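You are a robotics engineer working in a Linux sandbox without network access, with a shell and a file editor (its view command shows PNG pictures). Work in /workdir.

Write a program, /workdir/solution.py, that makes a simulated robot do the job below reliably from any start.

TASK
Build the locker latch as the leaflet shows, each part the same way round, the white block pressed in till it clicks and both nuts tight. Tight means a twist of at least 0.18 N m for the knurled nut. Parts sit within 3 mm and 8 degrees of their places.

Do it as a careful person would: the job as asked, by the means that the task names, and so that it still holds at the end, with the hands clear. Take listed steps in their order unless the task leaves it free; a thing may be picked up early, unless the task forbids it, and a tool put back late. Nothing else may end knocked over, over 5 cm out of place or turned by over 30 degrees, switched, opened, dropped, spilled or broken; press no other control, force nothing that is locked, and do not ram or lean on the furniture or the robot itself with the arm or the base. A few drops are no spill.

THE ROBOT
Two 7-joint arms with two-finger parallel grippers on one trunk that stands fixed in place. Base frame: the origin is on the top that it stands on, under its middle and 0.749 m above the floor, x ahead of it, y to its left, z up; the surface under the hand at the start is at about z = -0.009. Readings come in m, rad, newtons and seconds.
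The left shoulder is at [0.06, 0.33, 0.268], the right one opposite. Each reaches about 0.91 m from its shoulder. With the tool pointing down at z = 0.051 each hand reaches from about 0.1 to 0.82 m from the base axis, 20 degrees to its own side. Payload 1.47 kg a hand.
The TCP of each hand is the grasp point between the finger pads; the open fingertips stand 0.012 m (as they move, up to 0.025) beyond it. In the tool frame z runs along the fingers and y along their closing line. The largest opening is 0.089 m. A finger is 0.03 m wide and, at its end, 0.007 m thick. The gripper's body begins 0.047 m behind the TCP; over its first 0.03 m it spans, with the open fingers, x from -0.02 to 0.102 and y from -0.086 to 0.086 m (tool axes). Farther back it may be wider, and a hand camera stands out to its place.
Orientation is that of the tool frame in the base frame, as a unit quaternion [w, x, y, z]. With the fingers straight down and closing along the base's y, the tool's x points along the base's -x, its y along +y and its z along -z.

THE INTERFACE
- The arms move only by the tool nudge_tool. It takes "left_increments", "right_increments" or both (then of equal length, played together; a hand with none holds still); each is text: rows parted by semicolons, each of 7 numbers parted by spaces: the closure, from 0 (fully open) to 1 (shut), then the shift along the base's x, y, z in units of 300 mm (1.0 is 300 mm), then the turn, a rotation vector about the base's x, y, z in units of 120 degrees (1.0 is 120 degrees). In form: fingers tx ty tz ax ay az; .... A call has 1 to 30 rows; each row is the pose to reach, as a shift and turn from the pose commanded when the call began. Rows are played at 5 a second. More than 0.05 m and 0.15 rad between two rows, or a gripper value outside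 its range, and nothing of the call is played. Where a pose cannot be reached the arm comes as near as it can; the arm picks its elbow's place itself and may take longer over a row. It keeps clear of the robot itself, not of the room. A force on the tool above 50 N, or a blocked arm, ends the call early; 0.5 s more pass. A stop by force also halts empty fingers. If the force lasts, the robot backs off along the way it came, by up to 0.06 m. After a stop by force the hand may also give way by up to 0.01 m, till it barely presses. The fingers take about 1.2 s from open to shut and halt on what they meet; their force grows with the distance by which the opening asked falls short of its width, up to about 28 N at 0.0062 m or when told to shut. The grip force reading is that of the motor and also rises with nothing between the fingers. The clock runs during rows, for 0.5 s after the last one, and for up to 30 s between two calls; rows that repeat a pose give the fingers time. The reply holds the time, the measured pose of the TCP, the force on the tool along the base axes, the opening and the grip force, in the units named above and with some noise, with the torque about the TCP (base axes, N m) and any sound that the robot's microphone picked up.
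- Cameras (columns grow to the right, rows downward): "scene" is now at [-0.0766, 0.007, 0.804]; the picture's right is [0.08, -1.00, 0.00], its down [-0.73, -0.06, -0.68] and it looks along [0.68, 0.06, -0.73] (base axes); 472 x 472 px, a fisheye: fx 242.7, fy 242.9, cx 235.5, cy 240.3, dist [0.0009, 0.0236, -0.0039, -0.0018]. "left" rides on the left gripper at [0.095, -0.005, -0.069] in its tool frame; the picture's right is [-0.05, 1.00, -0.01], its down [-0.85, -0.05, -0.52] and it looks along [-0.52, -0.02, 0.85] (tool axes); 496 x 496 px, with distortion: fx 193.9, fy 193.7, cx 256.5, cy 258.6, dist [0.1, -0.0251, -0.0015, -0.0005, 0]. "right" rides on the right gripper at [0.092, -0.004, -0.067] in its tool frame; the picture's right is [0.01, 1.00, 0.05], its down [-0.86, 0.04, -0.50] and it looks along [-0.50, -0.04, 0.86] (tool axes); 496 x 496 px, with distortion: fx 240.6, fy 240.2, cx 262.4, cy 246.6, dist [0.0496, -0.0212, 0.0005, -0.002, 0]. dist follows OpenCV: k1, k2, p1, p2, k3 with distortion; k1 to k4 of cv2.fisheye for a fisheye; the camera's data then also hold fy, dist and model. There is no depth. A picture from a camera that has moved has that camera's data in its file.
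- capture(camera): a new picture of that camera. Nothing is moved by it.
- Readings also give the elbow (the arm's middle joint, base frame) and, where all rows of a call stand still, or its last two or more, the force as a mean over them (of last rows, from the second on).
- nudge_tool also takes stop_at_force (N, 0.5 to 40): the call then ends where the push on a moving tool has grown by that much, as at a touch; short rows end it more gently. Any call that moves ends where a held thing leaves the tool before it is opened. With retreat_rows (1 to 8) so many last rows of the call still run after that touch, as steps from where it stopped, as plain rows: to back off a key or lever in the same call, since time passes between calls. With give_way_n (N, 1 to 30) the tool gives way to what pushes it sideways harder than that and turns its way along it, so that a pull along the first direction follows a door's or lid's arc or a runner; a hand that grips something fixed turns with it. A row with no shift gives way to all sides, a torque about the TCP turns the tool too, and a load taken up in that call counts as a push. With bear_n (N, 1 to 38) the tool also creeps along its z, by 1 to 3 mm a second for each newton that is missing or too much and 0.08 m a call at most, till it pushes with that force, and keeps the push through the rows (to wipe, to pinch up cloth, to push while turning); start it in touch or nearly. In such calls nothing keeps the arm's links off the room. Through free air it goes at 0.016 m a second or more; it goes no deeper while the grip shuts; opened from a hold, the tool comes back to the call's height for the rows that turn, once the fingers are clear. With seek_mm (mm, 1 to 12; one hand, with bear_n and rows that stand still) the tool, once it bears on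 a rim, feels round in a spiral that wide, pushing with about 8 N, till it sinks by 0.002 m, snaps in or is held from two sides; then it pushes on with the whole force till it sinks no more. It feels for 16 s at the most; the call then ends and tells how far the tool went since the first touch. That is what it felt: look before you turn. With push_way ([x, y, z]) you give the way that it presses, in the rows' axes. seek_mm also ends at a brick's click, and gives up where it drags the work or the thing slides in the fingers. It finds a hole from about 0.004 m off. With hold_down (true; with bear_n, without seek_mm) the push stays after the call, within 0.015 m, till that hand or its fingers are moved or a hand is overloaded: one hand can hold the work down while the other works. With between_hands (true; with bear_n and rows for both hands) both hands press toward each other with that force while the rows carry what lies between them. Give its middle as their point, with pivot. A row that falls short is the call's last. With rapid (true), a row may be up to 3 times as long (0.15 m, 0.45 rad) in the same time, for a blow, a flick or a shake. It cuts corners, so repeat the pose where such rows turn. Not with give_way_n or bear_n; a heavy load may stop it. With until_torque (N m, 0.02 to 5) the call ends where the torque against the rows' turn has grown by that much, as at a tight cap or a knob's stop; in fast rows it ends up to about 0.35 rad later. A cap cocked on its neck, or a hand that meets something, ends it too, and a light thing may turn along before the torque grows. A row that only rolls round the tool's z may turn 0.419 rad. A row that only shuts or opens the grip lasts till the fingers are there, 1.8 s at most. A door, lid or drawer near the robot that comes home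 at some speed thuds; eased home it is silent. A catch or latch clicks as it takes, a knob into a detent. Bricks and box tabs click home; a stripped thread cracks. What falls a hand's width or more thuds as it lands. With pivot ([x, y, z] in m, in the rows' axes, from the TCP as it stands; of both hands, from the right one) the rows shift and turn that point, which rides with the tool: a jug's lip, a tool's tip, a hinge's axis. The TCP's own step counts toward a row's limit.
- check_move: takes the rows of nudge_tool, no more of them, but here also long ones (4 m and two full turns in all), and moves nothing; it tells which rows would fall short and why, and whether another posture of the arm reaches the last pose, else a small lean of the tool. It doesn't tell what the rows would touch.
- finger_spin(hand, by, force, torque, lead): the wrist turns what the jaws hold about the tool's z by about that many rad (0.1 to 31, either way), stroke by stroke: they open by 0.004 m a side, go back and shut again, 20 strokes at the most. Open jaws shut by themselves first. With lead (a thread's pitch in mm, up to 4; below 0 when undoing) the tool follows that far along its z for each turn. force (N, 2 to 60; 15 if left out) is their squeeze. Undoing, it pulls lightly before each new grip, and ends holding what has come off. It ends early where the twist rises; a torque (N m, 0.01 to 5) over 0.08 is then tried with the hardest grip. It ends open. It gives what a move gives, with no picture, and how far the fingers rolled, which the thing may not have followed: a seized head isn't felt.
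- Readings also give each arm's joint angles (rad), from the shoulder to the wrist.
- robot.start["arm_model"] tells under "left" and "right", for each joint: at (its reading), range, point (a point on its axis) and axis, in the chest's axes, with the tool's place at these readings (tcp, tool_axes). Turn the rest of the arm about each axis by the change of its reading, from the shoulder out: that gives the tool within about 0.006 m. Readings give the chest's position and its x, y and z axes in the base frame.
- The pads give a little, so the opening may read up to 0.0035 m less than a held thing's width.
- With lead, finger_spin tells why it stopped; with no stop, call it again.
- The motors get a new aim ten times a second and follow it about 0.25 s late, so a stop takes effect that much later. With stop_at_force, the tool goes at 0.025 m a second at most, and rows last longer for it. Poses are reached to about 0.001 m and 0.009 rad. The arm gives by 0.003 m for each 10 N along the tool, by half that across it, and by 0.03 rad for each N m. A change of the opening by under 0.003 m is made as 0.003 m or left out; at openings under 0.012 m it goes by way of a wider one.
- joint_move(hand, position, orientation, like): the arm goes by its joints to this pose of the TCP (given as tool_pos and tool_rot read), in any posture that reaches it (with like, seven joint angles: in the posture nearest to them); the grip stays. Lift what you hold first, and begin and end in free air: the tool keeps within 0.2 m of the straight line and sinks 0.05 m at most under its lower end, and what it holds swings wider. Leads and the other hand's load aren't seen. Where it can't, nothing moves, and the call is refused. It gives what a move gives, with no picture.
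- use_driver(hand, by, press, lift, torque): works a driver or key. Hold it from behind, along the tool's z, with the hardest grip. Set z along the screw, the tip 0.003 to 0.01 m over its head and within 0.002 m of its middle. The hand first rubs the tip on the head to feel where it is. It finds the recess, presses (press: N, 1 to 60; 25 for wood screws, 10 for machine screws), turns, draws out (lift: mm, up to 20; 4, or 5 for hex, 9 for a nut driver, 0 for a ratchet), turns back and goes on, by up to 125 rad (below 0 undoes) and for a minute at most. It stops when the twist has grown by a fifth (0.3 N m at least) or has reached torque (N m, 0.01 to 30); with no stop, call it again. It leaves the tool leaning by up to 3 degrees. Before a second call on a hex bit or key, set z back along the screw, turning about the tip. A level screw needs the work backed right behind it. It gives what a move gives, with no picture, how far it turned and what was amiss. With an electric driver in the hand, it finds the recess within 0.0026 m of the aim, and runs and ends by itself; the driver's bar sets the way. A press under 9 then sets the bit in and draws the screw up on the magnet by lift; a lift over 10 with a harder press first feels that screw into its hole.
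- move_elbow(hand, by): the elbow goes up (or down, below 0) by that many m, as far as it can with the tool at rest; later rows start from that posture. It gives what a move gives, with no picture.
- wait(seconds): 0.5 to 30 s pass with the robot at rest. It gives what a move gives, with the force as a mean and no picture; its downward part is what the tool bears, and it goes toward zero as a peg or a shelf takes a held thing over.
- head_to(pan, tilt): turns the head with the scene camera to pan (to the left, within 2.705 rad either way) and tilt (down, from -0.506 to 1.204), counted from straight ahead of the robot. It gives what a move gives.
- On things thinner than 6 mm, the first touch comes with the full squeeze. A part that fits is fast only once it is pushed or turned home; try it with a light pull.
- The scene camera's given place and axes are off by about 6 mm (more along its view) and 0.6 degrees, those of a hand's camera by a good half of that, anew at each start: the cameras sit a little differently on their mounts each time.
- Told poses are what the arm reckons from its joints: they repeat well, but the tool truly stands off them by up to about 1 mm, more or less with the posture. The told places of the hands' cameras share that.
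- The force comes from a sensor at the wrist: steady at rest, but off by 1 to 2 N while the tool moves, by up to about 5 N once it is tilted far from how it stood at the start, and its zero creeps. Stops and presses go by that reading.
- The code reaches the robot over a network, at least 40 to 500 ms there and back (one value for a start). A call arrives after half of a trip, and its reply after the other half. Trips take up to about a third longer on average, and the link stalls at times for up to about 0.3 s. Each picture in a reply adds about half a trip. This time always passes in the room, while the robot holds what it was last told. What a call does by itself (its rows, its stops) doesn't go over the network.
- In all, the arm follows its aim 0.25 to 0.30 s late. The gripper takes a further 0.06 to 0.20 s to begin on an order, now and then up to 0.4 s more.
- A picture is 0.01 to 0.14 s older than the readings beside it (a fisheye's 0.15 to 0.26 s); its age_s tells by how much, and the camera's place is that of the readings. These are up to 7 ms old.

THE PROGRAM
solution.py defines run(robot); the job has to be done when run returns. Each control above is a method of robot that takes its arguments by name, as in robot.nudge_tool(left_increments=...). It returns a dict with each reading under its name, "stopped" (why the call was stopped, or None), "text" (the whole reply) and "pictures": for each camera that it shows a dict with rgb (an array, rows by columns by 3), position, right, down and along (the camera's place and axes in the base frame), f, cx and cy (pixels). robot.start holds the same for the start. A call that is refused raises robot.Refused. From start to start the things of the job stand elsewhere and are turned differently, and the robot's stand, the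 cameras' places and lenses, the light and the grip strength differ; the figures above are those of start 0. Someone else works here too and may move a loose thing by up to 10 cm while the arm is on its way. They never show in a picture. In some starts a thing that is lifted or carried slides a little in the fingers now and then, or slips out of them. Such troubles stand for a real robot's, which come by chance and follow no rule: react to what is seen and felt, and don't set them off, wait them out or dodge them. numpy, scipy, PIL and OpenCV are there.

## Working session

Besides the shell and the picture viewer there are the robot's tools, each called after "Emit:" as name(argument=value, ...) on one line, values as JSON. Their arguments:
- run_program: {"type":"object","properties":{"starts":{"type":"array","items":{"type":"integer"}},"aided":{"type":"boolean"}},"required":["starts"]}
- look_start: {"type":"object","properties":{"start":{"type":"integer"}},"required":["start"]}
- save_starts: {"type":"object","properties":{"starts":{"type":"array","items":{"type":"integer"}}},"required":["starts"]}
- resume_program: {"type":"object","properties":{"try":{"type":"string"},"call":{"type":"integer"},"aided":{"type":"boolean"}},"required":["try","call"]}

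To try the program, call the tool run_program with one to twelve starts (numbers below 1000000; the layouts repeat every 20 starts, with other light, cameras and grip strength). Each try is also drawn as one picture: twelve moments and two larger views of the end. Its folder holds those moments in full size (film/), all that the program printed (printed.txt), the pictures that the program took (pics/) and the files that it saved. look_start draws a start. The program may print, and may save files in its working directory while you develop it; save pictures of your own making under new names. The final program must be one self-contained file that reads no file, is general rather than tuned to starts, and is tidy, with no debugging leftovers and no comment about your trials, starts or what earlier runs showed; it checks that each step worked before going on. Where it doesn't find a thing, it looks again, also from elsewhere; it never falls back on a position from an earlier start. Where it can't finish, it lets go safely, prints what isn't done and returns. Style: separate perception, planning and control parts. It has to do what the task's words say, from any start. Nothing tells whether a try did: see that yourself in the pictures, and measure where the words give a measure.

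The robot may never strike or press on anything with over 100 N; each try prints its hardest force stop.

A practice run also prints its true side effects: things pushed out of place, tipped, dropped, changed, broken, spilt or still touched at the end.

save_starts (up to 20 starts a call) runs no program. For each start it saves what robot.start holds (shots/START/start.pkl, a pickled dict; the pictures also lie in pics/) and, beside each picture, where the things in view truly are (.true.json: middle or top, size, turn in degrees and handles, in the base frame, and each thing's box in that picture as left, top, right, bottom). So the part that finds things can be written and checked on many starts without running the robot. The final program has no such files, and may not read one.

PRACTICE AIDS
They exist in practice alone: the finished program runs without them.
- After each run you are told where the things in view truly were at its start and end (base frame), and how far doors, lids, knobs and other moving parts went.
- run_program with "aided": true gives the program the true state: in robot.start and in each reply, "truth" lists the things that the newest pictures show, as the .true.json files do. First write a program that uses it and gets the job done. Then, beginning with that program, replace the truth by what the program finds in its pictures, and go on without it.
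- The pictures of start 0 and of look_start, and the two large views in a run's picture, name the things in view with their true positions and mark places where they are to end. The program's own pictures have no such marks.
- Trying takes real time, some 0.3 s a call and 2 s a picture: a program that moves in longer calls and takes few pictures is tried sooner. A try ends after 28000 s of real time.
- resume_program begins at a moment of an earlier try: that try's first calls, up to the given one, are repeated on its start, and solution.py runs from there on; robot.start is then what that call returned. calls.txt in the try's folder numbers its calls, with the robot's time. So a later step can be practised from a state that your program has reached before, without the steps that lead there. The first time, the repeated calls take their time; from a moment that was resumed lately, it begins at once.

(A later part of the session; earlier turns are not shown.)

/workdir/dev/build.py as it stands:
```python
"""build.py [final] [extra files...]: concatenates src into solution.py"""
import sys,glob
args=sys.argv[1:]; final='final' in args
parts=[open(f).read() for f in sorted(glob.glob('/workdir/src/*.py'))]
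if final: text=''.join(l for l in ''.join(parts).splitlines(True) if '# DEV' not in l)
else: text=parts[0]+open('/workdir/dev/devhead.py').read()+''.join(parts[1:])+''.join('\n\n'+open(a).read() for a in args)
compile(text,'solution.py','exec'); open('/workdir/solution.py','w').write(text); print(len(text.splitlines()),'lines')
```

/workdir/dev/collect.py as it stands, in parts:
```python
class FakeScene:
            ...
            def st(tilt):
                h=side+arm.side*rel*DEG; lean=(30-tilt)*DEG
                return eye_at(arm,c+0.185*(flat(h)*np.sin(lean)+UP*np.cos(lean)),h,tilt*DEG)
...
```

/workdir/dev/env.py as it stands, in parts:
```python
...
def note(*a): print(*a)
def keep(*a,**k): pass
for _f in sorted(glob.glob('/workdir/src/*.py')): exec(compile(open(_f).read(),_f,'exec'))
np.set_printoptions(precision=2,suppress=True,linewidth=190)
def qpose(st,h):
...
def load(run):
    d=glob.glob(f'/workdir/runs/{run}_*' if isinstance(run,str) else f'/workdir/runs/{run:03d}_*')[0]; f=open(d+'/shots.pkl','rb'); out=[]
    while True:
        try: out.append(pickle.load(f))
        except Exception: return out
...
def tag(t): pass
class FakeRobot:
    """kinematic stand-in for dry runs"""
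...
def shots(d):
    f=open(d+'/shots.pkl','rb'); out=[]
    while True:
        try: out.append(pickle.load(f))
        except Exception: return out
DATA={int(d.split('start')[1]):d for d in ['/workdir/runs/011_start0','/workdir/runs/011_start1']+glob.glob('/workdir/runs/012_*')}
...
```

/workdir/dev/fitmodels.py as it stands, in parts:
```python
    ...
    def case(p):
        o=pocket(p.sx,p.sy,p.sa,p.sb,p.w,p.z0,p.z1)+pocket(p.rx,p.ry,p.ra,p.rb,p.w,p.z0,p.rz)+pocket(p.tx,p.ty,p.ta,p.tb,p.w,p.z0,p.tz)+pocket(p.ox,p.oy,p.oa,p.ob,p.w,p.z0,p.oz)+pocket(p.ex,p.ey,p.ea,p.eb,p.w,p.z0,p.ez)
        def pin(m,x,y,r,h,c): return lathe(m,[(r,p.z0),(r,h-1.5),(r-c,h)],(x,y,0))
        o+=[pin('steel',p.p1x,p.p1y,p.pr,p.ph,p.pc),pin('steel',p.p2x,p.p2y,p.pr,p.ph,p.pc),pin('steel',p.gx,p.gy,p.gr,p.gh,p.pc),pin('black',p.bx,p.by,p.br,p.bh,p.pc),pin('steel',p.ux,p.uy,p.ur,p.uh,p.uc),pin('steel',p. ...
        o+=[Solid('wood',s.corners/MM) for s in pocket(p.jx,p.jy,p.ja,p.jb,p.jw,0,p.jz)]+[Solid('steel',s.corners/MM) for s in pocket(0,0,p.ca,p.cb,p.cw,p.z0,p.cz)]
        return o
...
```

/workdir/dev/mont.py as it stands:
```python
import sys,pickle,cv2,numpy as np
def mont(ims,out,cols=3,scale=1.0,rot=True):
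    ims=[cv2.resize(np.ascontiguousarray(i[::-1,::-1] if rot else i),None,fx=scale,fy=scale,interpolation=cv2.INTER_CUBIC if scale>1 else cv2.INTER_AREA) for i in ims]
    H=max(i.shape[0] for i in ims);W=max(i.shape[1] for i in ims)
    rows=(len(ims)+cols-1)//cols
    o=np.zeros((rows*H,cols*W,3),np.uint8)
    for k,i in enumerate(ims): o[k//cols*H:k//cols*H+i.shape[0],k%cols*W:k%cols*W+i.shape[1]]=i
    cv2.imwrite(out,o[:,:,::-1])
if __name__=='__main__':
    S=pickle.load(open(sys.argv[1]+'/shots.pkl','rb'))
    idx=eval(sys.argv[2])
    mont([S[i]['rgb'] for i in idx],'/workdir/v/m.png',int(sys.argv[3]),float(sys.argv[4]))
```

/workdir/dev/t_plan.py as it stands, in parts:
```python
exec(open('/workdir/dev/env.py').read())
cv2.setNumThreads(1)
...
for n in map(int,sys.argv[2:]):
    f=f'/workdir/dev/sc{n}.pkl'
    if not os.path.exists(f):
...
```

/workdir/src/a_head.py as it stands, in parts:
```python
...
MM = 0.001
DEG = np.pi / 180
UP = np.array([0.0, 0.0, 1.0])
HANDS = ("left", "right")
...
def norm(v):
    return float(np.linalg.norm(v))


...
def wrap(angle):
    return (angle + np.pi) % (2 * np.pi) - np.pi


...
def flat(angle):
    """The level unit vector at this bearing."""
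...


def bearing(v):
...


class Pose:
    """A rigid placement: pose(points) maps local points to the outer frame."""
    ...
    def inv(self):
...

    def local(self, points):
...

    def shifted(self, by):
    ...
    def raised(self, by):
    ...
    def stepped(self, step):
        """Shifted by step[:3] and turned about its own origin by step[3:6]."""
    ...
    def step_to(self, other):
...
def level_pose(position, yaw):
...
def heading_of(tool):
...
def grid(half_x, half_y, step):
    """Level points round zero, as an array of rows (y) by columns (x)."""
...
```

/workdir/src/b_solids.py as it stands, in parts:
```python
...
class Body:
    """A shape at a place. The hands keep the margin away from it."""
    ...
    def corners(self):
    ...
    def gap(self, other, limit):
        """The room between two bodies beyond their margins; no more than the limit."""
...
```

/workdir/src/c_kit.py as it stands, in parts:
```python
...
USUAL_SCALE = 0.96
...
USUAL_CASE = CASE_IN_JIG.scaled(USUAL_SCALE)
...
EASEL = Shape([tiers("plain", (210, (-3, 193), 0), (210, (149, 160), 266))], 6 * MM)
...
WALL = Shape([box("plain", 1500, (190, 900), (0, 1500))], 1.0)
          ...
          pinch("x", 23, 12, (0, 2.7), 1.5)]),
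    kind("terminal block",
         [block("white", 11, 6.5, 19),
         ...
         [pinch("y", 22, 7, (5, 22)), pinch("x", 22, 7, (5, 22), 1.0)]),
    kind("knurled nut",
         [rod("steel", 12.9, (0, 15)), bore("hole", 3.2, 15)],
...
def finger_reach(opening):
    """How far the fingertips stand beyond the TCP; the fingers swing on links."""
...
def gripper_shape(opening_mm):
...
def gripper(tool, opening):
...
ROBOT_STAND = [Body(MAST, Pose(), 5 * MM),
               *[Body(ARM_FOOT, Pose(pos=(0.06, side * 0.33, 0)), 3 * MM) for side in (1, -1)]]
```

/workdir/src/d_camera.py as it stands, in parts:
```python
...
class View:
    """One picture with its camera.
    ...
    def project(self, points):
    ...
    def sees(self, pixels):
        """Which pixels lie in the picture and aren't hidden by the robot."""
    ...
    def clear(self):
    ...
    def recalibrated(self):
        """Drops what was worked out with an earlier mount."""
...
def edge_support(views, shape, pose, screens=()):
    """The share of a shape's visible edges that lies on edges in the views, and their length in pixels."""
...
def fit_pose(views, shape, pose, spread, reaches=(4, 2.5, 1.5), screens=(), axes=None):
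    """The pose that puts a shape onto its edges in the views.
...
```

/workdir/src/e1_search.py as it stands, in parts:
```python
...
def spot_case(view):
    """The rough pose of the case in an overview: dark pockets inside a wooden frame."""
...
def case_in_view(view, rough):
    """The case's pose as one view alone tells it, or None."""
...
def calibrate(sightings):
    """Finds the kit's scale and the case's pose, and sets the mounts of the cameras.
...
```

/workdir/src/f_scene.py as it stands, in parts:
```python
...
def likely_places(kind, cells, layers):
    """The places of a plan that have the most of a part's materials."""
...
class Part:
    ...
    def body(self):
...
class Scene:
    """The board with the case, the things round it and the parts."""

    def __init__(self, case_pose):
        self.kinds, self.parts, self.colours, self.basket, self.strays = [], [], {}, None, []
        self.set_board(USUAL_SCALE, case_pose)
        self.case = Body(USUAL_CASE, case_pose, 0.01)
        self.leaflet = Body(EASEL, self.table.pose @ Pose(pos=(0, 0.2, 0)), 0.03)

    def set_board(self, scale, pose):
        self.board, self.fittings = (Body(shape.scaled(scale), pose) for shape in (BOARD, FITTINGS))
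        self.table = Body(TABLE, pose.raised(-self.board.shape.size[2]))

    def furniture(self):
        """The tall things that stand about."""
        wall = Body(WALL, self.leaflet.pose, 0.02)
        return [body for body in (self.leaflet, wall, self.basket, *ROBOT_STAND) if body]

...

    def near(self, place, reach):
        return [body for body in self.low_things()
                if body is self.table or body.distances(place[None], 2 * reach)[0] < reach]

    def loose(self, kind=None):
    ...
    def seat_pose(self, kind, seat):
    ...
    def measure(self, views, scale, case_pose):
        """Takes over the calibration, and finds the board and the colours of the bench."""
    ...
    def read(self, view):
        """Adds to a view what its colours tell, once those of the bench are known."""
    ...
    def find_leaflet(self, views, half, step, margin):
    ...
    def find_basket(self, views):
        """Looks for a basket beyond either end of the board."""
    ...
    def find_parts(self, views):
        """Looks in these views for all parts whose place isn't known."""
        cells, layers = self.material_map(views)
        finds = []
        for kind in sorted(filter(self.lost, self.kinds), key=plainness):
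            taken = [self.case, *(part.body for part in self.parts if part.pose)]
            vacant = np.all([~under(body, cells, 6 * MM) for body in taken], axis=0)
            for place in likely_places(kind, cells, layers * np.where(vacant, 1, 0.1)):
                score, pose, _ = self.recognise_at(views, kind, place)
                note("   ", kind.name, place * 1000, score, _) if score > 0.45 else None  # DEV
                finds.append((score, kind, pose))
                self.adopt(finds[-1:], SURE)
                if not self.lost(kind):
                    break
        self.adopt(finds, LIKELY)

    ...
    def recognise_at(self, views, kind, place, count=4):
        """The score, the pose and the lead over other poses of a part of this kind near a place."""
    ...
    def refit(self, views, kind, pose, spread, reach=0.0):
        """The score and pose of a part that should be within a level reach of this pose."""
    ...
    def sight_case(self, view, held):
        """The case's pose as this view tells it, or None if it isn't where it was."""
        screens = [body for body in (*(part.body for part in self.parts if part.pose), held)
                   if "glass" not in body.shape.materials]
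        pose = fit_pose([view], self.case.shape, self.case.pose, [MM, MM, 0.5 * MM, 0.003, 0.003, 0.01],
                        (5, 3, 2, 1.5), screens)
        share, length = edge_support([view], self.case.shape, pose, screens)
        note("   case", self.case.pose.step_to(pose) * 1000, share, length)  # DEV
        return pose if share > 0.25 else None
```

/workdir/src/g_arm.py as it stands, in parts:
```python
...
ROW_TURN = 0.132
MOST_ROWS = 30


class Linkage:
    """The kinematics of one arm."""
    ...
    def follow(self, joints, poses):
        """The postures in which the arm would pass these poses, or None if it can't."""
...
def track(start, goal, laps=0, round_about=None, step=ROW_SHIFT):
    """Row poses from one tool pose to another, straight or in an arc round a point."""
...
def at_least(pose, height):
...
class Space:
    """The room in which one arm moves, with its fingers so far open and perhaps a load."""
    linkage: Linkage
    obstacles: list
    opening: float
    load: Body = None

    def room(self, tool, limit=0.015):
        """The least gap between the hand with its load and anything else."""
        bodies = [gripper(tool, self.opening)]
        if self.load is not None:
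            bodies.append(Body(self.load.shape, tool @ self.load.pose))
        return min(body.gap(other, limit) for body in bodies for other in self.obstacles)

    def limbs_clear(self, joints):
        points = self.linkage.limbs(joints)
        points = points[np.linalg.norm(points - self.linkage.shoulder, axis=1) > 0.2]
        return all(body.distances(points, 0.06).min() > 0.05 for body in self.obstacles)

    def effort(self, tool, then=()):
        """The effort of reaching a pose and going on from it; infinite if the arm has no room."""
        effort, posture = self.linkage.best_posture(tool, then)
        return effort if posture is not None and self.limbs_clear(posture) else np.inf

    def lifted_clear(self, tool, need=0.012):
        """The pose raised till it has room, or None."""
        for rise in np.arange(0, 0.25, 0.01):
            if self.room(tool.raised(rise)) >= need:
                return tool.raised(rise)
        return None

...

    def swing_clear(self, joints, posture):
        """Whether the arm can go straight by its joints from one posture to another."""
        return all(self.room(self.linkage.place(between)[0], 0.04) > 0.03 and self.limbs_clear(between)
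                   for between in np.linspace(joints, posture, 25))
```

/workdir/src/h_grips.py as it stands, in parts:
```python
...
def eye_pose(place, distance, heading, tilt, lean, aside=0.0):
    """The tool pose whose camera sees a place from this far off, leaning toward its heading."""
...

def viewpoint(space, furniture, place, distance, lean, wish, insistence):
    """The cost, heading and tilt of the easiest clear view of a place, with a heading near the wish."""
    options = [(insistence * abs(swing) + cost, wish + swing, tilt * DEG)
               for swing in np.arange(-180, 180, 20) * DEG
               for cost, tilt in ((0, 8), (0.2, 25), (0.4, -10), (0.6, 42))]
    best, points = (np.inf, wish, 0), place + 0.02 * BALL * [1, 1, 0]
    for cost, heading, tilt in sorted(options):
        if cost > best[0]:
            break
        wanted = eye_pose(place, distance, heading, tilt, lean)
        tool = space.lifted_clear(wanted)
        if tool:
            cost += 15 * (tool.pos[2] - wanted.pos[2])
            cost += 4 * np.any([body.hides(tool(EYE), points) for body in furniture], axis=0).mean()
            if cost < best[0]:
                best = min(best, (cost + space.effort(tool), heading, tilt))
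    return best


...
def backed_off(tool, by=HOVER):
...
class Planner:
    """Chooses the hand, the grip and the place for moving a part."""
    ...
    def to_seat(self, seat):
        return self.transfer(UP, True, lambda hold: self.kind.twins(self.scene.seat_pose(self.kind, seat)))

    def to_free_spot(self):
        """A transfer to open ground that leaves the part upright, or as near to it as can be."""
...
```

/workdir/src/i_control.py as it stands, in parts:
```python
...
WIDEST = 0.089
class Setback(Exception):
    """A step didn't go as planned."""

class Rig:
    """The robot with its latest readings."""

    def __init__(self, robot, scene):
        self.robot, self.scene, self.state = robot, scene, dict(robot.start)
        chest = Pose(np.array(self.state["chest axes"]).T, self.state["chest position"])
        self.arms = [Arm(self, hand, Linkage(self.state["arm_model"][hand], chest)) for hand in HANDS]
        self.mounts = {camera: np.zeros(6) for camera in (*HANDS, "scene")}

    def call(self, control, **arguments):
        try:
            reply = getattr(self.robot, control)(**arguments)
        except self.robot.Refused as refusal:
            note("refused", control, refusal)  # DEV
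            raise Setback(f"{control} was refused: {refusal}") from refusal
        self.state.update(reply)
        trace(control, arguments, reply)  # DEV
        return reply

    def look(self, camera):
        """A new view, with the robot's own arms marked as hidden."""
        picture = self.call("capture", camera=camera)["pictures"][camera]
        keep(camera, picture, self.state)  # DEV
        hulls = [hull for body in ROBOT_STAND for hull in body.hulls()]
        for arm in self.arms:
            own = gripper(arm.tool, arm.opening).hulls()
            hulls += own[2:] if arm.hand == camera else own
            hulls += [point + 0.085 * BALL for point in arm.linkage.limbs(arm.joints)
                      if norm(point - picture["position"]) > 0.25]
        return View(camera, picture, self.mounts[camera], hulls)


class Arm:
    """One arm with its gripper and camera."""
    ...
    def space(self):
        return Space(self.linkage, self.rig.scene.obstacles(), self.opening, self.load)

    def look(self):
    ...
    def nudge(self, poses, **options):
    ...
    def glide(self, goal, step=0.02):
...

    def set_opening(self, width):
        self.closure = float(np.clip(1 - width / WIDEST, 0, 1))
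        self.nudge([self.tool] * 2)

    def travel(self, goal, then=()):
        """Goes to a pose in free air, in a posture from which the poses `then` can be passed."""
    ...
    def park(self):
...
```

```bash
cd /workdir && python3 - <<'EOF'
import re
def sub(f,a,b,n=1):
    s=open(f).read(); assert s.count(a)>=1,(f,a); open(f,'w').write(s.replace(a,b) if n==0 else s.replace(a,b,n))
open('dev/ed.py','w').write('''def sub(f,a,b):
    f='/workdir/src/'+[x for x in __import__('os').listdir('/workdir/src') if x.startswith(f)][0]
    s=open(f).read(); assert s.count(a)==1,(f,s.count(a),a); open(f,'w').write(s.replace(a,b))
def span(f,a,z,b):
    """replace from a up to (not including) z; z=None: to the end"""
    f='/workdir/src/'+[x for x in __import__('os').listdir('/workdir/src') if x.startswith(f)][0]
    s=open(f).read(); assert s.count(a)==1,(f,s.count(a),a); i=s.index(a); j=len(s) if z is None else s.index(z,i+1); open(f,'w').write(s[:i]+b+s[j:])
''')
exec(open('dev/ed.py').read())
span('f_','    def __init__(self, case_pose):','    def set_board','''    def __init__(self):
        self.kinds, self.parts, self.colours, self.refuted = [], [], {}, []
        self.table = self.board = self.fittings = self.case = self.leaflet = self.basket = None

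    def locate(self, case_pose):
        """Lays the bench out round a rough pose of the case."""
        self.set_board(USUAL_SCALE, case_pose)
        self.case = Body(USUAL_CASE, case_pose, 0.01)
        self.leaflet = Body(EASEL, self.table.pose @ Pose(pos=(0, 0.2, 0)), 0.03)

''')
span('f_','        wall = Body(WALL','    def near(','''        wall = self.leaflet and Body(WALL, self.leaflet.pose, 0.02)
        return [body for body in (self.leaflet, wall, self.basket, *ROBOT_STAND) if body]

    def low_things(self):
        fixed = [self.table, self.board, self.fittings, self.case] if self.board else []
        return fixed + [part.body for part in self.parts if part.pose]

    def obstacles(self):
        return self.low_things() + self.furniture()

    @property
    def free_height(self):
        """Above this height there is nothing but furniture."""
        return self.board.pose.pos[2] + 0.06 if self.board else 0.29

''')
sub('g_','''    """The room in which one arm moves, with its fingers so far open and perhaps a load."""''',
'''    """The room in which one arm moves, with its fingers so far open and perhaps a load.

    On longer ways the hand and its load stay above the floor.
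    """''')
span('g_','    load: Body = None','    def limbs_clear','''    load: Body = None
    floor: float = 0.0

    def bodies(self, tool):
        carried = [Body(self.load.shape, tool @ self.load.pose)] if self.load else []
        return [gripper(tool, self.opening), *carried]

    def room(self, tool, limit=0.015):
        """The least gap between the hand with its load and anything else."""
        return min(body.gap(other, limit) for body in self.bodies(tool) for other in self.obstacles)

    def dip(self, tool):
        """How far the hand or its load reaches under the floor."""
        return self.floor - min(body.corners[:, 2].min() for body in self.bodies(tool))

''')
span('g_','    def lifted_clear','    def swing_clear','''    def lifted_clear(self, tool):
        """The pose raised till it has room, or None."""
        for rise in np.arange(max(self.dip(tool) - 0.02, 0), 0.25, 0.01):
            if self.room(tool.raised(rise)) > CLEARANCE + 2 * MM:
                return tool.raised(rise)
        return None

    def passable(self, poses):
        """Whether a way has the usual clearance; near an end that has less, less will do."""
        ends = [(end.pos, self.room(end)) for end in (poses[0], poses[-1])]
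        halves = [a.stepped(a.step_to(b) / 2) for a, b in zip(poses, poses[1:])]
        return all(self.room(pose) > min(CLEARANCE, *(room - 2 * MM + 0.1 * norm(pose.pos - end) for end, room in ends))
                   for pose in poses[1:-1] + halves)

    def routes(self, start, joints, goal):
        """Yields clear ways to a pose, low ones first, each with the posture at its end."""
        ends = start, goal
        room = min(map(self.room, ends))
        swing = wrap(heading_of(goal) - heading_of(start))
        low = max(end.pos[2] + self.dip(end) for end in ends)
        heights = [low, *(max(low, start.pos[2], goal.pos[2]) + np.array([0, 0.02, 0.05, 0.1, 0.16, 0.24]))]
        if max(map(self.dip, ends)) < 0.025 and room > CLEARANCE:
            heights.insert(0, -np.inf)
        for laps, about in itertools.product((0, -np.sign(swing)), (None, self.linkage.shoulder)):
            for height in heights:
                first, last = (at_least(end, height) for end in ends)
                rise = track(start, first) + [first] if height > start.pos[2] else []
                fall = [last] + track(last, goal, step=0.02) if height > goal.pos[2] else []
                level = track(first, last, laps, about)
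                if self.passable([first] + level) and all(self.room(p) > min(room, 0) - MM for p in rise + fall):
                    passed = self.linkage.follow(joints, rise + level + fall)
                    if passed and all(self.limbs_clear(posture) for posture in passed[::-3]):
                        yield rise + level + fall, passed[-1]
                    break

''')
sub('g_','MOST_ROWS = 30\n','MOST_ROWS = 30\nCLEARANCE = 0.011\n')
span('h_','def viewpoint(','    best, points =','''def viewpoint(space, furniture, place, distance, lean, wish, insistence, tilts=(8, 25, -10, 42)):
    """The cost, heading and tilt of the easiest clear view of a place, with a heading near the wish."""
    options = [(insistence * abs(swing) + 0.25 * rank, wish + swing, tilt * DEG)
               for swing in np.arange(-180, 180, 20) * DEG for rank, tilt in enumerate(tilts)]
''')
# control
span('i_','class Rig:','    def call(','''class Rig:
    """The robot with its latest readings. One arm works at a time; the other one is parked."""

    def __init__(self, robot, scene):
        self.robot, self.scene, self.state = robot, scene, dict(robot.start)
        chest = Pose(np.array(self.state["chest axes"]).T, self.state["chest position"])
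        self.arms = [Arm(self, hand, Linkage(self.state["arm_model"][hand], chest)) for hand in HANDS]
        self.mounts = {camera: np.zeros(6) for camera in (*HANDS, "scene")}
        self.arm = self.arms[0]

    def use(self, hand):
        """Makes this the working arm."""
        if hand != self.arm.hand:
            self.arm.park()
            self.arm = self.arms[HANDS.index(hand)]
        return self.arm

''')
sub('i_','        return View(camera, picture, self.mounts[camera], hulls)','        return self.scene.read(View(camera, picture, self.mounts[camera], hulls))')
sub('i_','''        return Space(self.linkage, self.rig.scene.obstacles(), self.opening, self.load)
''','''        scene = self.rig.scene
        parked = [Body(gripper_shape(89), arm.rest, 0.02) for arm in self.rig.arms if arm is not self]
        opening = max(self.opening, (1 - self.closure) * WIDEST)
        return Space(self.linkage, scene.obstacles() + parked, opening, self.load, scene.free_height)

    @property
    def carried(self):
        """Where the load is now."""
        return self.tool @ self.load.pose
''')
sub('i_','''    def set_opening(self, width):
        self.closure = float(np.clip(1 - width / WIDEST, 0, 1))
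        self.nudge([self.tool] * 2)
''','''    def feel(self, goal, force, step=2 * MM):
        """Moves slowly toward a pose till it meets this force; tells whether it did."""
        step = max(step, norm(goal.pos - self.tool.pos) / (MOST_ROWS - 3))
        return bool(self.nudge(track(self.tool, goal, step=step) + [goal], stop_at_force=force)["stopped"])

    def set_opening(self, width):
        self.closure = float(np.clip(1 - width / WIDEST, 0, 1))
        self.nudge([self.tool] * 2)
''')
EOF
cat > src/j_look.py <<'EOF'


# =============================================================================
# Control: looking about
# =============================================================================

# Headings against the arm's own direction, distances, and tilts in the order of preference.
CALIBRATION_VIEWS = ((-140, 0.19, (8, 0, -10)), (-85, 0.17, (30, 15, 0)), (-30, 0.22, (-15, 0, 15)),
                     (25, 0.16, (15, 0)), (85, 0.19, (30, 15, 0)), (140, 0.24, (0, 10, -10)))
CLOSE_VIEWS = ((32, 22), (32, -22), (3, 0))
FAR = 0.27
NEAR = 0.15


class Lookout:
    """Carries the cameras about to keep the scene up to date."""

    def __init__(self, rig):
        self.rig, self.scene = rig, rig.scene

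    def views_from(self, arm, tools):
        """The views from those of these tool poses that the arm gets to, if need be from higher up."""
        views = []
        for tool in filter(None, map(arm.space.lifted_clear, tools)):
            try:
                self.rig.use(arm.hand).travel(tool)
            except Setback as setback:
                note("no view", setback)  # DEV
                continue
            views.append(arm.look())
        return views

    def best_viewpoint(self, arms, place, distance, lean, wish=None):
        """The arm, heading and tilt for looking at a place."""
        options = []
        for arm in arms:
            near = (heading_of(arm.tool), 0.15) if wish is None else (wish, 1.5)
            cost, *stance = viewpoint(arm.space, self.scene.furniture(), place, distance, lean, *near)
            options.append((cost + 0.5 * (arm is not self.rig.arm), arm, *stance))
        return min(options, key=lambda option: option[0])[1:]

    def nearest_arm(self, place):
        return min(self.rig.arms, key=lambda arm: norm(place - arm.linkage.shoulder))

    def far_views(self, arm, places):
        """Views from high up of those of the places that are nearest to this arm."""
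        views, places = [], [place for place in places if self.nearest_arm(place) is arm]
        while places:
            place = places.pop(int(np.argmin([norm(place - arm.tool.pos) for place in places])))
            _, heading, tilt = self.best_viewpoint([arm], place, FAR, 8 * DEG)
            tag("survey")  # DEV
            views += self.views_from(arm, [eye_pose(place, FAR, heading, tilt, 8 * DEG)])
        return views

    def close_views(self, place, distance, wish=None, angles=CLOSE_VIEWS):
        """Views of a place from different sides."""
        arms = [arm for arm in self.rig.arms
                if norm((place - arm.linkage.shoulder)[:2]) < 0.7 or arm is self.nearest_arm(place)]
        arm, heading, tilt = self.best_viewpoint(arms, place, distance, 25 * DEG, wish)
        tag("close")  # DEV
        return self.views_from(arm, [eye_pose(place, distance, heading, tilt, lean * DEG, aside * DEG)
                                     for lean, aside in angles])

    def stations(self, offset=(0, 0, 0)):
        """Places all over the board and the table in front of it."""
        return self.scene.board.pose(grid(0.36, 0.15, 0.17).reshape(-1, 3) * [1, 0.85, 1] + [0, -0.03, 0] + offset)

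    def find_bench(self):
        """Finds the case with the head's camera, and makes sure of it with a hand's."""
        for pan, tilt in ((0.0, 1.1), (0.35, 0.9), (-0.35, 0.9)):
            for arm in sorted(self.rig.arms, key=lambda arm: norm(arm.tool.pos - arm.rest.pos)):
                arm.park()
            self.rig.call("head_to", pan=pan, tilt=tilt)
            self.rig.call("wait", seconds=0.5)
            tag("head")  # DEV
            overview = self.rig.look("scene")
            rough = spot_case(overview)
            self.scene.locate(rough)
            self.scene.find_leaflet([overview], (0.2, 0.06), 6 * MM, 0.03)
            for view in self.far_views(self.nearest_arm(rough.pos), [rough.pos]):
                if case_in_view(view, rough):
                    return overview
        raise Setback("the latch's case isn't to be seen")

    def calibration_views(self, arm):
        middle, views = self.scene.case.pose.pos, []
        for swing, distance, tilts in CALIBRATION_VIEWS:
            wish = bearing(middle - arm.linkage.shoulder) + arm.side * swing * DEG
            _, heading, tilt = viewpoint(arm.space, [], middle, distance, (28 - tilts[0]) * DEG, wish, 1.5, tilts)
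            tag("calib")  # DEV
            views += self.views_from(arm, [eye_pose(middle, distance, heading, tilt, (28 - tilts[0]) * DEG)])
        return views

    def survey(self):
        """Calibrates the cameras on the case, and finds all that is on the bench."""
        scene, overview, views = self.scene, self.find_bench(), []
        for arm in sorted(self.rig.arms, key=lambda arm: arm is not self.rig.arm):
            views += self.calibration_views(arm) + self.far_views(arm, self.stations())
        facing = [view for view in views if norm(view.pose.pos - scene.case.pose.pos) < 0.34
                  and view.sees(view.project(scene.case.corners)).mean() > 0.5]
        sightings = [(view, pose) for view in facing if (pose := case_in_view(view, scene.case.pose))]
        if any(sum(view.camera == hand for view, _ in sightings) < 3 for hand in HANDS):
            raise Setback("the cameras can't be calibrated")
        scale, case_pose = calibrate(sightings)
        for view in views:
            view.recalibrated()
        scene.measure([overview] + views, scale, case_pose)
        scene.find_leaflet(views, (0.02, 0.02), 4 * MM, 6 * MM)
        scene.find_basket([scene.read(view) for view in [overview] + views])
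        scene.find_parts(views)

    def search(self, place, misses):
        """Looks for lost parts: first round a place, and after a miss all over the bench."""
        if misses == 0 and place is not None:
            views = self.close_views(place, 0.24)
        else:
            stations = self.stations(0.05 * flat(2.4 * misses))
            views = [view for arm in sorted(self.rig.arms, key=lambda arm: arm is not self.rig.arm)
                     for view in self.far_views(arm, stations)]
        self.scene.find_parts(views)

    def inspect(self, part):
        """Measures from close by how a part lies. If it isn't there any more, its pose becomes None."""
        kind, place, part.pose = part.kind, part.body.middle, None
        distance, views, wish = NEAR + 0.5 * kind.shape.radius, [], None
        for _ in range(2):
            views += self.close_views(place, distance, wish)
            score, pose, lead = self.scene.recognise_at(views, kind, place, len(views))
            note("inspect", kind.name, place * 1000, score, lead); mark(self.scene, "inspect", kind, pose, len(views), score, lead)  # DEV
            if score < LIKELY - 0.1 or (score > SURE and lead > 0.08):
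                break
            wish = heading_of(self.rig.arm.tool) + 2 * np.pi / 3
        if score > LIKELY + 0.1:
            part.pose = pose
        else:
            self.scene.refuted.append((kind, place))
EOF
cat > src/k_skills.py <<'EOF'


# =============================================================================
# Control: handling parts
# =============================================================================

# How far a part may be off along and about the tool's axes: just after closing, and after a carry.
GRIPPED = np.array([1.5 * MM, 0.7 * MM, 0.3 * MM, 0.01, 0.02, 0.02])
SLID = np.array([0.5 * MM, 0.5 * MM, 3 * MM, 0.01, 0.1, 0.02])
TOUCH = 5
PUSH = 9
SEATED = 1.6 * MM


class Fitter:
    """Takes, places, presses and tightens parts with the working arm."""

    def __init__(self, rig):
        self.rig, self.scene = rig, rig.scene
        self.width = WIDEST

    @property
    def arm(self):
        return self.rig.arm

    def tool_for(self, place, height=0.0):
        """The tool pose that holds the load this high over a place."""
        return place.raised(height) @ self.arm.load.pose.inv()

    def sight_load(self, spread):
        """Measures how the load sits in the fingers; gives the view."""
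        arm, view = self.arm, self.arm.look()
        pose = fit_pose([view], arm.load.shape, arm.carried, spread, (6, 4, 2.5, 1.5), axes=arm.tool.rot)
        note("   load", arm.load.pose.step_to(arm.tool.inv() @ pose) * 1000, *edge_support([view], arm.load.shape, pose), arm.opening * 1000); mark(self.scene, "load", arm.load, pose, 1)  # DEV
        arm.load = Body(arm.load.shape, arm.tool.inv() @ pose)
        return view

    def take(self, part, transfer):
        """Picks a part up."""
        arm, kind, self.width = self.rig.use(transfer.hand), part.kind, transfer.width
        tool = transfer.pick @ transfer.hold
        arm.set_opening(self.width + PICK_PLAY)
        arm.travel(backed_off(tool), [tool])
        tag("hover")  # DEV
        view, part.pose = arm.look(), None
        score, part.pose = self.scene.refit([view], kind, transfer.pick, LEVEL * 0.5, 3 * MM)
        note("   hover", score, transfer.pick.step_to(part.pose) * 1000); mark(self.scene, "hover", kind, part.pose, 1, score)  # DEV
        if score < LIKELY - 0.1:
            raise Setback("it isn't where it was")
        tool = part.pose @ transfer.hold
        if not arm.feel(backed_off(tool, 4 * MM), TOUCH, 4 * MM):
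            arm.feel(tool, TOUCH)
        note("   at grip", tool.step_to(arm.tool) * 1000, arm.force)  # DEV
        if norm(arm.tool.pos - tool.pos) > 3 * MM:
            raise Setback("the fingers met something")
        arm.set_opening(0)
        note("   closed", arm.opening * 1000, self.width * 1000, tool.step_to(arm.tool) * 1000, arm.force)  # DEV
        if not -4.5 * MM < arm.opening - self.width < 2 * MM:
            raise Setback("the fingers didn't close on it as they should")
        arm.load = Body(kind.shape, transfer.hold.inv().shifted(arm.tool.local(tool.pos) * [1, 0, 1]))
        part.pose = None
        tag("gripped")  # DEV
        self.sight_load(GRIPPED)
        if arm.feel(arm.tool.raised(8 * MM), 2 * PUSH, 4 * MM):
            raise Setback("it doesn't come free")
        arm.glide(backed_off(arm.tool))

    def let_go(self):
        """Opens the fingers a little and draws them back."""
        arm = self.arm
        arm.set_opening(max(self.width, arm.opening) + RELEASE_PLAY)
        arm.load = None
        arm.glide(backed_off(arm.tool), 8 * MM)

    def set_down(self, part, place):
        """Puts the load on open ground."""
        arm = self.arm
        arm.travel(self.tool_for(place, HOVER), [self.tool_for(place)])
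        if not arm.feel(self.tool_for(place, 8 * MM), TOUCH, 4 * MM):
            arm.feel(self.tool_for(place, -6 * MM), TOUCH - 1)
        note("   set down", place.step_to(arm.carried) * 1000, arm.force)  # DEV
        part.pose = arm.carried
        self.let_go()

    def insert(self, part, place, depth=0.0):
        """Lowers the load into its pocket or onto its pin, till it is no more than `depth` over its seat."""
        arm, entry = self.arm, part.kind.entry
        seat = self.scene.case.pose.inv() @ place
        arm.travel(self.tool_for(place, entry + 12 * MM), [self.tool_for(place)])
        for attempt in range(3):
            tag("above")  # DEV
            view = self.sight_load(SLID)
            place = (self.scene.sight_case(view, Body(arm.load.shape, arm.carried)) or self.scene.case.pose) @ seat
            for height, force in ((entry + 5 * MM, TOUCH), (entry + 2 * MM, TOUCH), (-3 * MM, PUSH)):
                touched = arm.feel(self.tool_for(place, height), force)
                note("   lower", height * 1000, place.step_to(arm.carried) * 1000, arm.force, touched)  # DEV
                if touched:
                    break
            if arm.carried.pos[2] - place.pos[2] < depth + SEATED:
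                return
            tag("blocked"); arm.look()  # DEV
            arm.glide(self.tool_for(place, entry + 10 * MM), 5 * MM)
        raise Setback("it doesn't go in")

    def press_home(self, part):
        """Presses a part down with the shut fingertips; tells whether it clicked."""
        arm = self.arm
        arm.set_opening(0)
        top = part.pose(part.kind.shape.size * UP)
        tool = Pose(arm.tool.rot, top + UP * finger_reach(0))
        arm.glide(tool.raised(0.012))
        arm.feel(tool.raised(-4 * MM), TOUCH)
        note("   touch", tool.step_to(arm.tool) * 1000, arm.force)  # DEV
        reply = arm.nudge([arm.tool] * 15, bear_n=38)
        note("   pressed", tool.step_to(arm.tool) * 1000, arm.force, reply["text"])  # DEV
        arm.glide(tool.raised(HOVER), 8 * MM)
        return "click" in reply["text"]

    def tighten(self, part, place):
        """Screws the held nut down and tight."""
        arm = self.arm
        for _ in range(5):
            reply = self.rig.call("finger_spin", hand=arm.hand, by=25.0, force=15.0, torque=0.25, lead=1.0)
            note("   spun", place.step_to(arm.carried) * 1000, arm.force, reply["text"])  # DEV
            tag("spun"); arm.look()  # DEV
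            if reply["stopped"]:
                break
EOF
cat > src/l_job.py <<'EOF'


# =============================================================================
# Control: the job
# =============================================================================

MOST_ATTEMPTS = 5


class Job:
    """Builds the parts in, one by one in the leaflet's order."""

    def __init__(self, robot):
        self.scene = Scene()
        self.rig = Rig(robot, self.scene)
        self.lookout, self.fitter = Lookout(self.rig), Fitter(self.rig)
        self.last_seen = None

    def planner(self, part):
        arms = self.rig.arms
        return Planner(self.scene, part, {arm.hand: arm.space for arm in arms},
                       {arm.hand: arm.tool for arm in arms}, self.rig.arm.hand)

    def find(self, kind):
        """A loose part of this kind that has just been seen from close by, or None."""
        for misses in range(4):
            for part in self.scene.loose(kind):
                if part.pose:
                    self.last_seen = part.body.middle
                    self.lookout.inspect(part)
                    if part.pose:
                        return part
            self.lookout.search(self.last_seen, misses)
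        return None

    def sits_right(self, part, seat):
        """Looks whether a part sits in its seat."""
        kind, place, part.pose = part.kind, self.scene.seat_pose(part.kind, seat), None
        views = self.lookout.close_views(place(kind.shape.middle), NEAR + 0.5 * kind.shape.radius, angles=CLOSE_VIEWS[:2])
        score, pose = self.scene.refit(views, kind, place, TIPPED)
        note("check", kind.name, score, place.step_to(pose) * 1000); mark(self.scene, "check", kind, pose, len(views), score)  # DEV
        part.pose = place
        return True

    def clear_hand(self):
        arm = self.rig.arm
        arm.glide(at_least(arm.tool, arm.tool.pos[2] + arm.space.dip(arm.tool)))
        arm.set_opening(WIDEST)

    def attempt(self, part, seat):
        """Moves a part once, into its seat if that can be done; tells whether it now sits there."""
        planner = self.planner(part)
        direct = planner.to_seat(seat)
        transfer = direct or planner.to_free_spot()
        if not transfer:
            raise Setback("no grip fits")
        note("transfer", part.kind.name, "seat" if direct else "free", transfer.hand, transfer.cost, transfer.width * 1000, transfer.hold.pos * 1000, (transfer.pick @ transfer.hold).rot[2])  # DEV
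        self.fitter.take(part, transfer)
        if not direct:
            self.fitter.set_down(part, transfer.place)
            self.clear_hand()
            return False
        nut = part.kind.name == "knurled nut"
        self.fitter.insert(part, transfer.place, part.kind.entry * nut)
        if nut:
            self.fitter.tighten(part, transfer.place)
        part.pose = transfer.place
        self.fitter.let_go()
        if part.kind.name == "terminal block":
            self.fitter.press_home(part)
        self.clear_hand()
        return self.sits_right(part, seat)

    def recover(self, part):
        """After a setback, puts down what the hand still holds and gets it clear."""
        arm = self.rig.arm
        if arm.load:
            self.last_seen = np.r_[arm.carried.pos[:2], self.scene.board.pose.pos[2]]
            if arm.opening > 4 * MM:
                arm.feel(arm.tool.raised(self.scene.table.pose.pos[2] - arm.carried.pos[2]), TOUCH, 4 * MM)
                part.pose = arm.carried
        self.fitter.let_go()
        self.clear_hand()

    def build_in(self, kind, seat):
        for _ in range(MOST_ATTEMPTS):
            part = self.find(kind)
            if not part:
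                raise Setback(f"no {kind.name} is to be found")
            try:
                if self.attempt(part, seat):
                    part.seat = seat
                    return
            except Setback as setback:
                note("SETBACK", kind.name, setback)  # DEV
                self.recover(part)
        raise Setback(f"the {kind.name} couldn't be built in")

    def build(self):
        self.lookout.survey()
        for kind in self.scene.kinds:
            for seat in range(len(kind.seats)):
                self.build_in(kind, seat)


def run(robot):
    job = Job(robot)
    try:
        job.build()
    except Setback as setback:
        print(f"Stopped: {setback}.")
    except Exception: note(_tb.format_exc()); print("CRASH")  # DEV
    job.rig.arm.park()
EOF
cat >> dev/devhead.py <<'EOF'
_MARKS = open("marks.pkl", "wb")
def _pp(p): return None if p is None else (p.rot, p.pos)
def mark(scene, what, kind, pose, count, *values):
    name = [k.name for k in scene.kinds if k.shape is kind.shape][0]
    state = dict(scale=scene.board.shape.size[0] / 0.78, board=_pp(scene.board.pose), case=_pp(scene.case.pose), leaflet=_pp(scene.leaflet.pose), colours=scene.colours,
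                 basket=scene.basket and (_pp(scene.basket.pose), scene.basket.shape.size[0] / 0.176), parts=[(_pp(p.pose), p.seat) for p in scene.parts], mounts=_ST.get("mounts"))
    _pk.dump(dict(what=what, name=name, pose=_pp(pose), shots=list(range(_ST["shots"] - count, _ST["shots"])), values=values, call=_ST["calls"], scene=state), _MARKS); _MARKS.flush()
EOF
python3 - <<'EOF'
exec(open('/workdir/dev/ed.py').read())
sub('i_','        self.arm = self.arms[0]\n','        self.arm = self.arms[0]\n        _ST["mounts"] = self.mounts  # DEV\n')
sub('f_','''            for place in likely_places(kind, cells, layers * np.where(vacant, 1, 0.1)):
''','''            for place in likely_places(kind, cells, layers * np.where(vacant, 1, 0.1)):
                if any(other is kind and norm((place - spot)[:2]) < 8 * MM for other, spot in self.refuted):
                    continue
''')
s=open('/workdir/dev/env.py').read().replace('def keep(*a,**k): pass','def keep(*a,**k): pass\ndef mark(*a,**k): pass\n_ST={}')
open('/workdir/dev/env.py','w').write(s)
EOF
python3 dev/build.py
```

```text
2235 lines
```

```bash
cd /workdir && cat > dev/t_dry.py <<'EOF'
exec(open('/workdir/dev/env.py').read())
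cv2.setNumThreads(1)
LOG=[]
def note(*a): LOG.append(a)
Rig.look=lambda s,c: s.arms[HANDS.index(c)].tool
for n in map(int,sys.argv[2:]):
    sc=pickle.load(open(f'/workdir/dev/sc{n}.pkl','rb')); sc.refuted=[]; R=FakeRobot(n); LOG.clear()
    rig=Rig(R,Scene()); t=time.time()
    for arm in sorted(rig.arms,key=lambda a:norm(a.tool.pos-a.rest.pos)): arm.park()
    rig.scene=sc; L=Lookout(rig); out=[]
    for arm in rig.arms: out+=[len(L.calibration_views(arm)),len(L.far_views(arm,L.stations()))]
    t1=time.time(); s1=R.st['t']; j1=R.jm; cl=[]
    for p in sc.parts:
        if p.pose:
            v=L.close_views(p.body.middle,NEAR+.5*p.kind.shape.radius); d=[int(norm(x(EYE)-p.body.middle)*100) for x in v]
            if len(v)<3 or max(d)>21: cl.append((p.kind.name,d))
    print(n,'park room',[round(float(a.space.room(a.rest,.1)),3) for a in rig.arms],out,'cpu %.0f %.0f sim %.0f %.0f jm'%(t1-t,time.time()-t1,s1,R.st['t']),j1,R.jm,cl,[str(a[1]) for a in LOG if a[0]=='no view'],flush=True)
EOF
cat > dev/both.sh <<'EOF'
export OMP_NUM_THREADS=1 OPENBLAS_NUM_THREADS=1; python3 $1 a 0 1 2 3 4 5 8 > /tmp/o1 2>&1 & python3 $1 b 10 11 13 14 16 17 18 > /tmp/o2 2>&1; wait; cat /tmp/o1 /tmp/o2
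EOF
bash dev/both.sh dev/t_dry.py
```

```text
0 park room [0.1, 0.1] [6, 8, 6, 6] cpu 3 10 sim 118 214 jm 4 5 [('terminal block', [19, 15]), ('door ejector', [18, 16]), ('brass bush', [15]), ('latch claw', [17, 16]), ('knurled nut', [16, 15])] ['the left arm has no clear way there']
1 park room [0.1, 0.1] [6, 9, 6, 6] cpu 2 9 sim 101 169 jm 1 2 [('door sensor', [17]), ('relay circuit', []), ('door ejector', [18, 16]), ('solenoid', []), ('brass bush', []), ('brass bush', [16, 36, 15]), ('spacer', [35, 15, 15]), ('knurled nut', [24])] ["the right arm doesn't reach there", "the right arm doesn't reach there", 'the right arm has no clear way there', 'the right arm has no clear way there', 'the right arm has no clear way there', 'the right arm has no clear way there', 'the right arm has no clear way there', 'the right arm has no clear way there', 'the right arm has no clear way there', 'the right arm has no clear way there', 'the left arm has no clear way there', 'the left arm has no clear way there']
2 park room [0.1, 0.1] [6, 8, 6, 6] cpu 3 5 sim 105 231 jm 3 8 [('terminal block', [16]), ('brass bush', [16, 15]), ('latch pawl', [16, 17, 22]), ('spacer', [16, 37, 15]), ('spacer', [19, 15, 24])] ['the right arm has no clear way there']
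3 park room [0.1, 0.1] [6, 8, 6, 6] cpu 3 8 sim 94 232 jm 1 7 [('door sensor', [15, 15]), ('terminal block', [17, 16, 22]), ('door ejector', [16]), ('brass bush', [16, 15]), ('spacer', [16, 15]), ('knurled nut', [15, 15]), ('knurled nut', [15, 15])] ['the right arm has no clear way there', "the right arm doesn't reach there"]
4 park room [0.1, 0.1] [6, 5, 6, 9] cpu 3 3 sim 96 200 jm 2 4 [('relay circuit', [16]), ('door ejector', [37, 16, 16]), ('spacer', [19, 15, 22])] ['the left arm has no clear way there', "the right arm doesn't reach there"]
5 park room [0.1, 0.1] [6, 8, 6, 6] cpu 3 6 sim 126 213 jm 3 4 [('terminal block', [15, 29]), ('door ejector', [16]), ('spacer', [16, 15]), ('knurled nut', [15, 15])] ['the left arm has no clear way there', 'the left arm has no clear way there']
8 park room [0.1, 0.1] [6, 5, 0, 0] cpu 4 3 sim 41 144 jm 0 1 [('door ejector', [16, 35, 16]), ('brass bush', [16, 23, 15]), ('spacer', [])] ['the left arm has no clear way there', 'the left arm has no clear way there', 'the left arm has no clear way there', 'the left arm has no clear way there', 'the left arm has no clear way there', 'the left arm has no clear way there', 'the left arm has no clear way there', 'the left arm has no clear way there', 'the left arm has no clear way there', 'the left arm has no clear way there', 'the left arm has no clear way there', 'the left arm has no clear way there', 'the left arm has no clear way there', 'the left arm has no clear way there', 'the left arm has no clear way there', 'the left arm has no clear way there', 'the left arm has no clear way there', 'the left arm has no clear way there']
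10 park room [0.1, -0.041] [6, 10, 6, 3] cpu 4 9 sim 107 140 jm 4 4 [('door sensor', [15, 15]), ('relay circuit', []), ('terminal block', []), ('door ejector', []), ('solenoid', []), ('brass bush', []), ('latch claw', []), ('spacer', []), ('knurled nut', [16, 15]), ('knurled nut', [16, 15])] ['the left arm has no clear way there', "the right arm doesn't reach there", 'the right arm has no clear way there', 'the right arm has no clear way there', 'the right arm has no clear way there', 'the right arm has no clear way there', 'the right arm has no clear way there', 'the right arm has no clear way there', 'the right arm has no clear way there', 'the right arm has no clear way there', 'the right arm has no clear way there', 'the right arm has no clear way there', 'the right arm has no clear way there', 'the right arm has no clear way there', 'the right arm has no clear way there', 'the right arm has no clear way there', 'the right arm has no clear way there', 'the right arm has no clear way there', 'the right arm has no clear way there', 'the right arm has no clear way there', 'the right arm has no clear way there', 'the right arm has no clear way there']
11 park room [0.1, 0.1] [6, 9, 6, 6] cpu 3 7 sim 96 192 jm 0 3 [('door sensor', [15]), ('door ejector', [17, 18]), ('brass bush', [19, 15]), ('brass bush', []), ('spacer', [15, 15])] ['the left arm has no clear way there', "the left arm doesn't reach there"]
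13 park room [0.1, 0.1] [6, 10, 6, 5] cpu 2 7 sim 126 234 jm 3 7 [('terminal block', [36, 15, 15]), ('door ejector', []), ('solenoid', [16, 16]), ('brass bush', [35, 17, 15]), ('spacer', [16, 15]), ('spacer', [16, 37])] ['the right arm has no clear way there', 'the right arm has no clear way there', 'the right arm has no clear way there']
14 park room [0.1, 0.1] [6, 5, 6, 9] cpu 3 7 sim 92 202 jm 2 4 [('relay circuit', [34, 17, 24]), ('door ejector', [16, 38]), ('solenoid', []), ('latch pawl', [16, 16]), ('spacer', [16, 15])] ['the left arm has no clear way there', 'the right arm has no clear way there', 'the right arm has no clear way there']
16 park room [0.1, 0.1] [6, 9, 6, 4] cpu 7 13 sim 113 223 jm 0 4 [('door sensor', [15, 20]), ('relay circuit', [17, 16]), ('door ejector', [16, 16]), ('brass bush', [37, 16]), ('brass bush', [15, 33, 15]), ('latch claw', [16, 38, 16]), ('spacer', [15, 15]), ('knurled nut', [15]), ('knurled nut', [15, 15])] ['the right arm has no clear way there', 'the right arm has no clear way there', 'the right arm has no clear way there', 'the left arm has no clear way there']
17 park room [0.1, 0.1] [6, 9, 6, 6] cpu 2 3 sim 110 204 jm 2 3 [('door ejector', [21]), ('spacer', [16, 15])] []
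18 park room [0.1, 0.1] [6, 9, 6, 6] cpu 3 7 sim 111 214 jm 2 5 [('door ejector', [32, 32]), ('solenoid', []), ('brass bush', [32, 17, 15]), ('brass bush', [32, 17, 15]), ('latch claw', [22, 16, 16]), ('spacer', [16, 15])] ['the left arm has no clear way there', 'the left arm has no clear way there', 'the left arm has no clear way there']
```

```bash
cd /workdir && cat > /tmp/t.py <<'EOF'
exec(open('/workdir/dev/env.py').read())
for n in range(20):
    R=FakeRobot(n); T={t['name']:t for t in R.start['truth']}; L=T.get('leaflet')
    P=level_pose([*L['centre'][:2],0],L['yaw']*DEG)
    d=lambda p: round(0.0965-P.local(np.r_[p,0])[1],2)
    print(n,'yaw',L['yaw'],'wall dist: shoulders',d([.06,.33]),d([.06,-.33]),'park',d([.3,.45]),d([.3,-.45]),'start',[(np.round(R.start[h+'_tool_pos'],2).tolist(),d(R.start[h+'_tool_pos'][:2])) for h in HANDS])
EOF
python3 /tmp/t.py | sed 's/np.float64//g'; python3 - <<'EOF'
exec(open('/workdir/dev/env.py').read())
S=shots(DATA[10]); S8=shots(DATA[8])
mont([np.array(S[0]['rgb']),np.array(S8[0]['rgb'])],'/workdir/v/a.png',2,1,False)
EOF
```

```text
0 yaw -103.0 wall dist: shoulders 0.69 0.54 park 0.48 0.28 start [([0.4, 0.49, 0.27], (0.39)), ([0.39, 0.06, 0.29], (0.31))]
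1 yaw -95.0 wall dist: shoulders 0.68 0.62 park 0.45 0.37 start [([0.38, 0.38, 0.31], (0.36)), ([0.46, -0.03, 0.28], (0.25))]
2 yaw -97.0 wall dist: shoulders 0.71 0.63 park 0.49 0.38 start [([0.45, 0.2, 0.29], (0.31)), ([0.43, -0.18, 0.25], (0.28))]
3 yaw -99.0 wall dist: shoulders 0.72 0.62 park 0.5 0.36 start [([0.4, 0.24, 0.29], (0.37)), ([0.38, -0.08, 0.29], (0.34))]
4 yaw -86.0 wall dist: shoulders 0.64 0.69 park 0.39 0.46 start [([0.41, 0.21, 0.3], (0.3)), ([0.43, -0.16, 0.28], (0.3))]
5 yaw -105.0 wall dist: shoulders 0.69 0.52 park 0.49 0.26 start [([0.36, 0.47, 0.35], (0.43)), ([0.39, 0.07, 0.34], (0.31))]
6 yaw -105.0 wall dist: shoulders 0.73 0.56 park 0.53 0.3 start [([0.37, 0.28, 0.31], (0.42)), ([0.53, -0.03, 0.31], (0.18))]
7 yaw -86.0 wall dist: shoulders 0.62 0.67 park 0.37 0.44 start [([0.41, 0.22, 0.32], (0.28)), ([0.44, -0.13, 0.24], (0.27))]
8 yaw -79.0 wall dist: shoulders 0.57 0.69 park 0.31 0.48 start [([0.46, -0.01, 0.28], (0.24)), ([0.42, -0.5, 0.34], (0.37))]
9 yaw -91.0 wall dist: shoulders 0.63 0.62 park 0.39 0.38 start [([0.44, 0.38, 0.27], (0.25)), ([0.38, -0.1, 0.3], (0.3))]
10 yaw -123.0 wall dist: shoulders 0.7 0.34 park 0.56 0.07 start [([0.43, 0.47, 0.29], (0.47)), ([0.5, 0.01, 0.24], (0.16))]
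11 yaw -85.0 wall dist: shoulders 0.64 0.7 park 0.39 0.47 start [([0.4, 0.49, 0.28], (0.28)), ([0.46, 0.03, 0.25], (0.26))]
12 yaw -80.0 wall dist: shoulders 0.6 0.71 park 0.34 0.5 start [([0.42, 0.2, 0.25], (0.27)), ([0.38, -0.11, 0.32], (0.36))]
13 yaw -103.0 wall dist: shoulders 0.68 0.53 park 0.48 0.27 start [([0.31, 0.47, 0.27], (0.47)), ([0.46, 0.07, 0.25], (0.24))]
14 yaw -81.0 wall dist: shoulders 0.6 0.71 park 0.35 0.49 start [([0.45, 0.13, 0.27], (0.25)), ([0.41, -0.2, 0.26], (0.34))]
15 yaw -85.0 wall dist: shoulders 0.6 0.66 park 0.35 0.43 start [([0.43, 0.34, 0.27], (0.24)), ([0.38, -0.1, 0.34], (0.32))]
16 yaw -88.0 wall dist: shoulders 0.57 0.59 park 0.32 0.35 start [([0.4, 0.23, 0.32], (0.23)), ([0.37, -0.13, 0.31], (0.27))]
17 yaw -104.0 wall dist: shoulders 0.7 0.54 park 0.49 0.27 start [([0.38, 0.52, 0.34], (0.43)), ([0.46, 0.03, 0.32], (0.23))]
18 yaw -94.0 wall dist: shoulders 0.65 0.61 park 0.42 0.36 start [([0.32, 0.48, 0.27], (0.4)), ([0.46, 0.03, 0.29], (0.23))]
19 yaw -101.0 wall dist: shoulders 0.71 0.58 park 0.49 0.32 start [([0.44, 0.46, 0.31], (0.36)), ([0.39, -0.04, 0.33], (0.31))]
```

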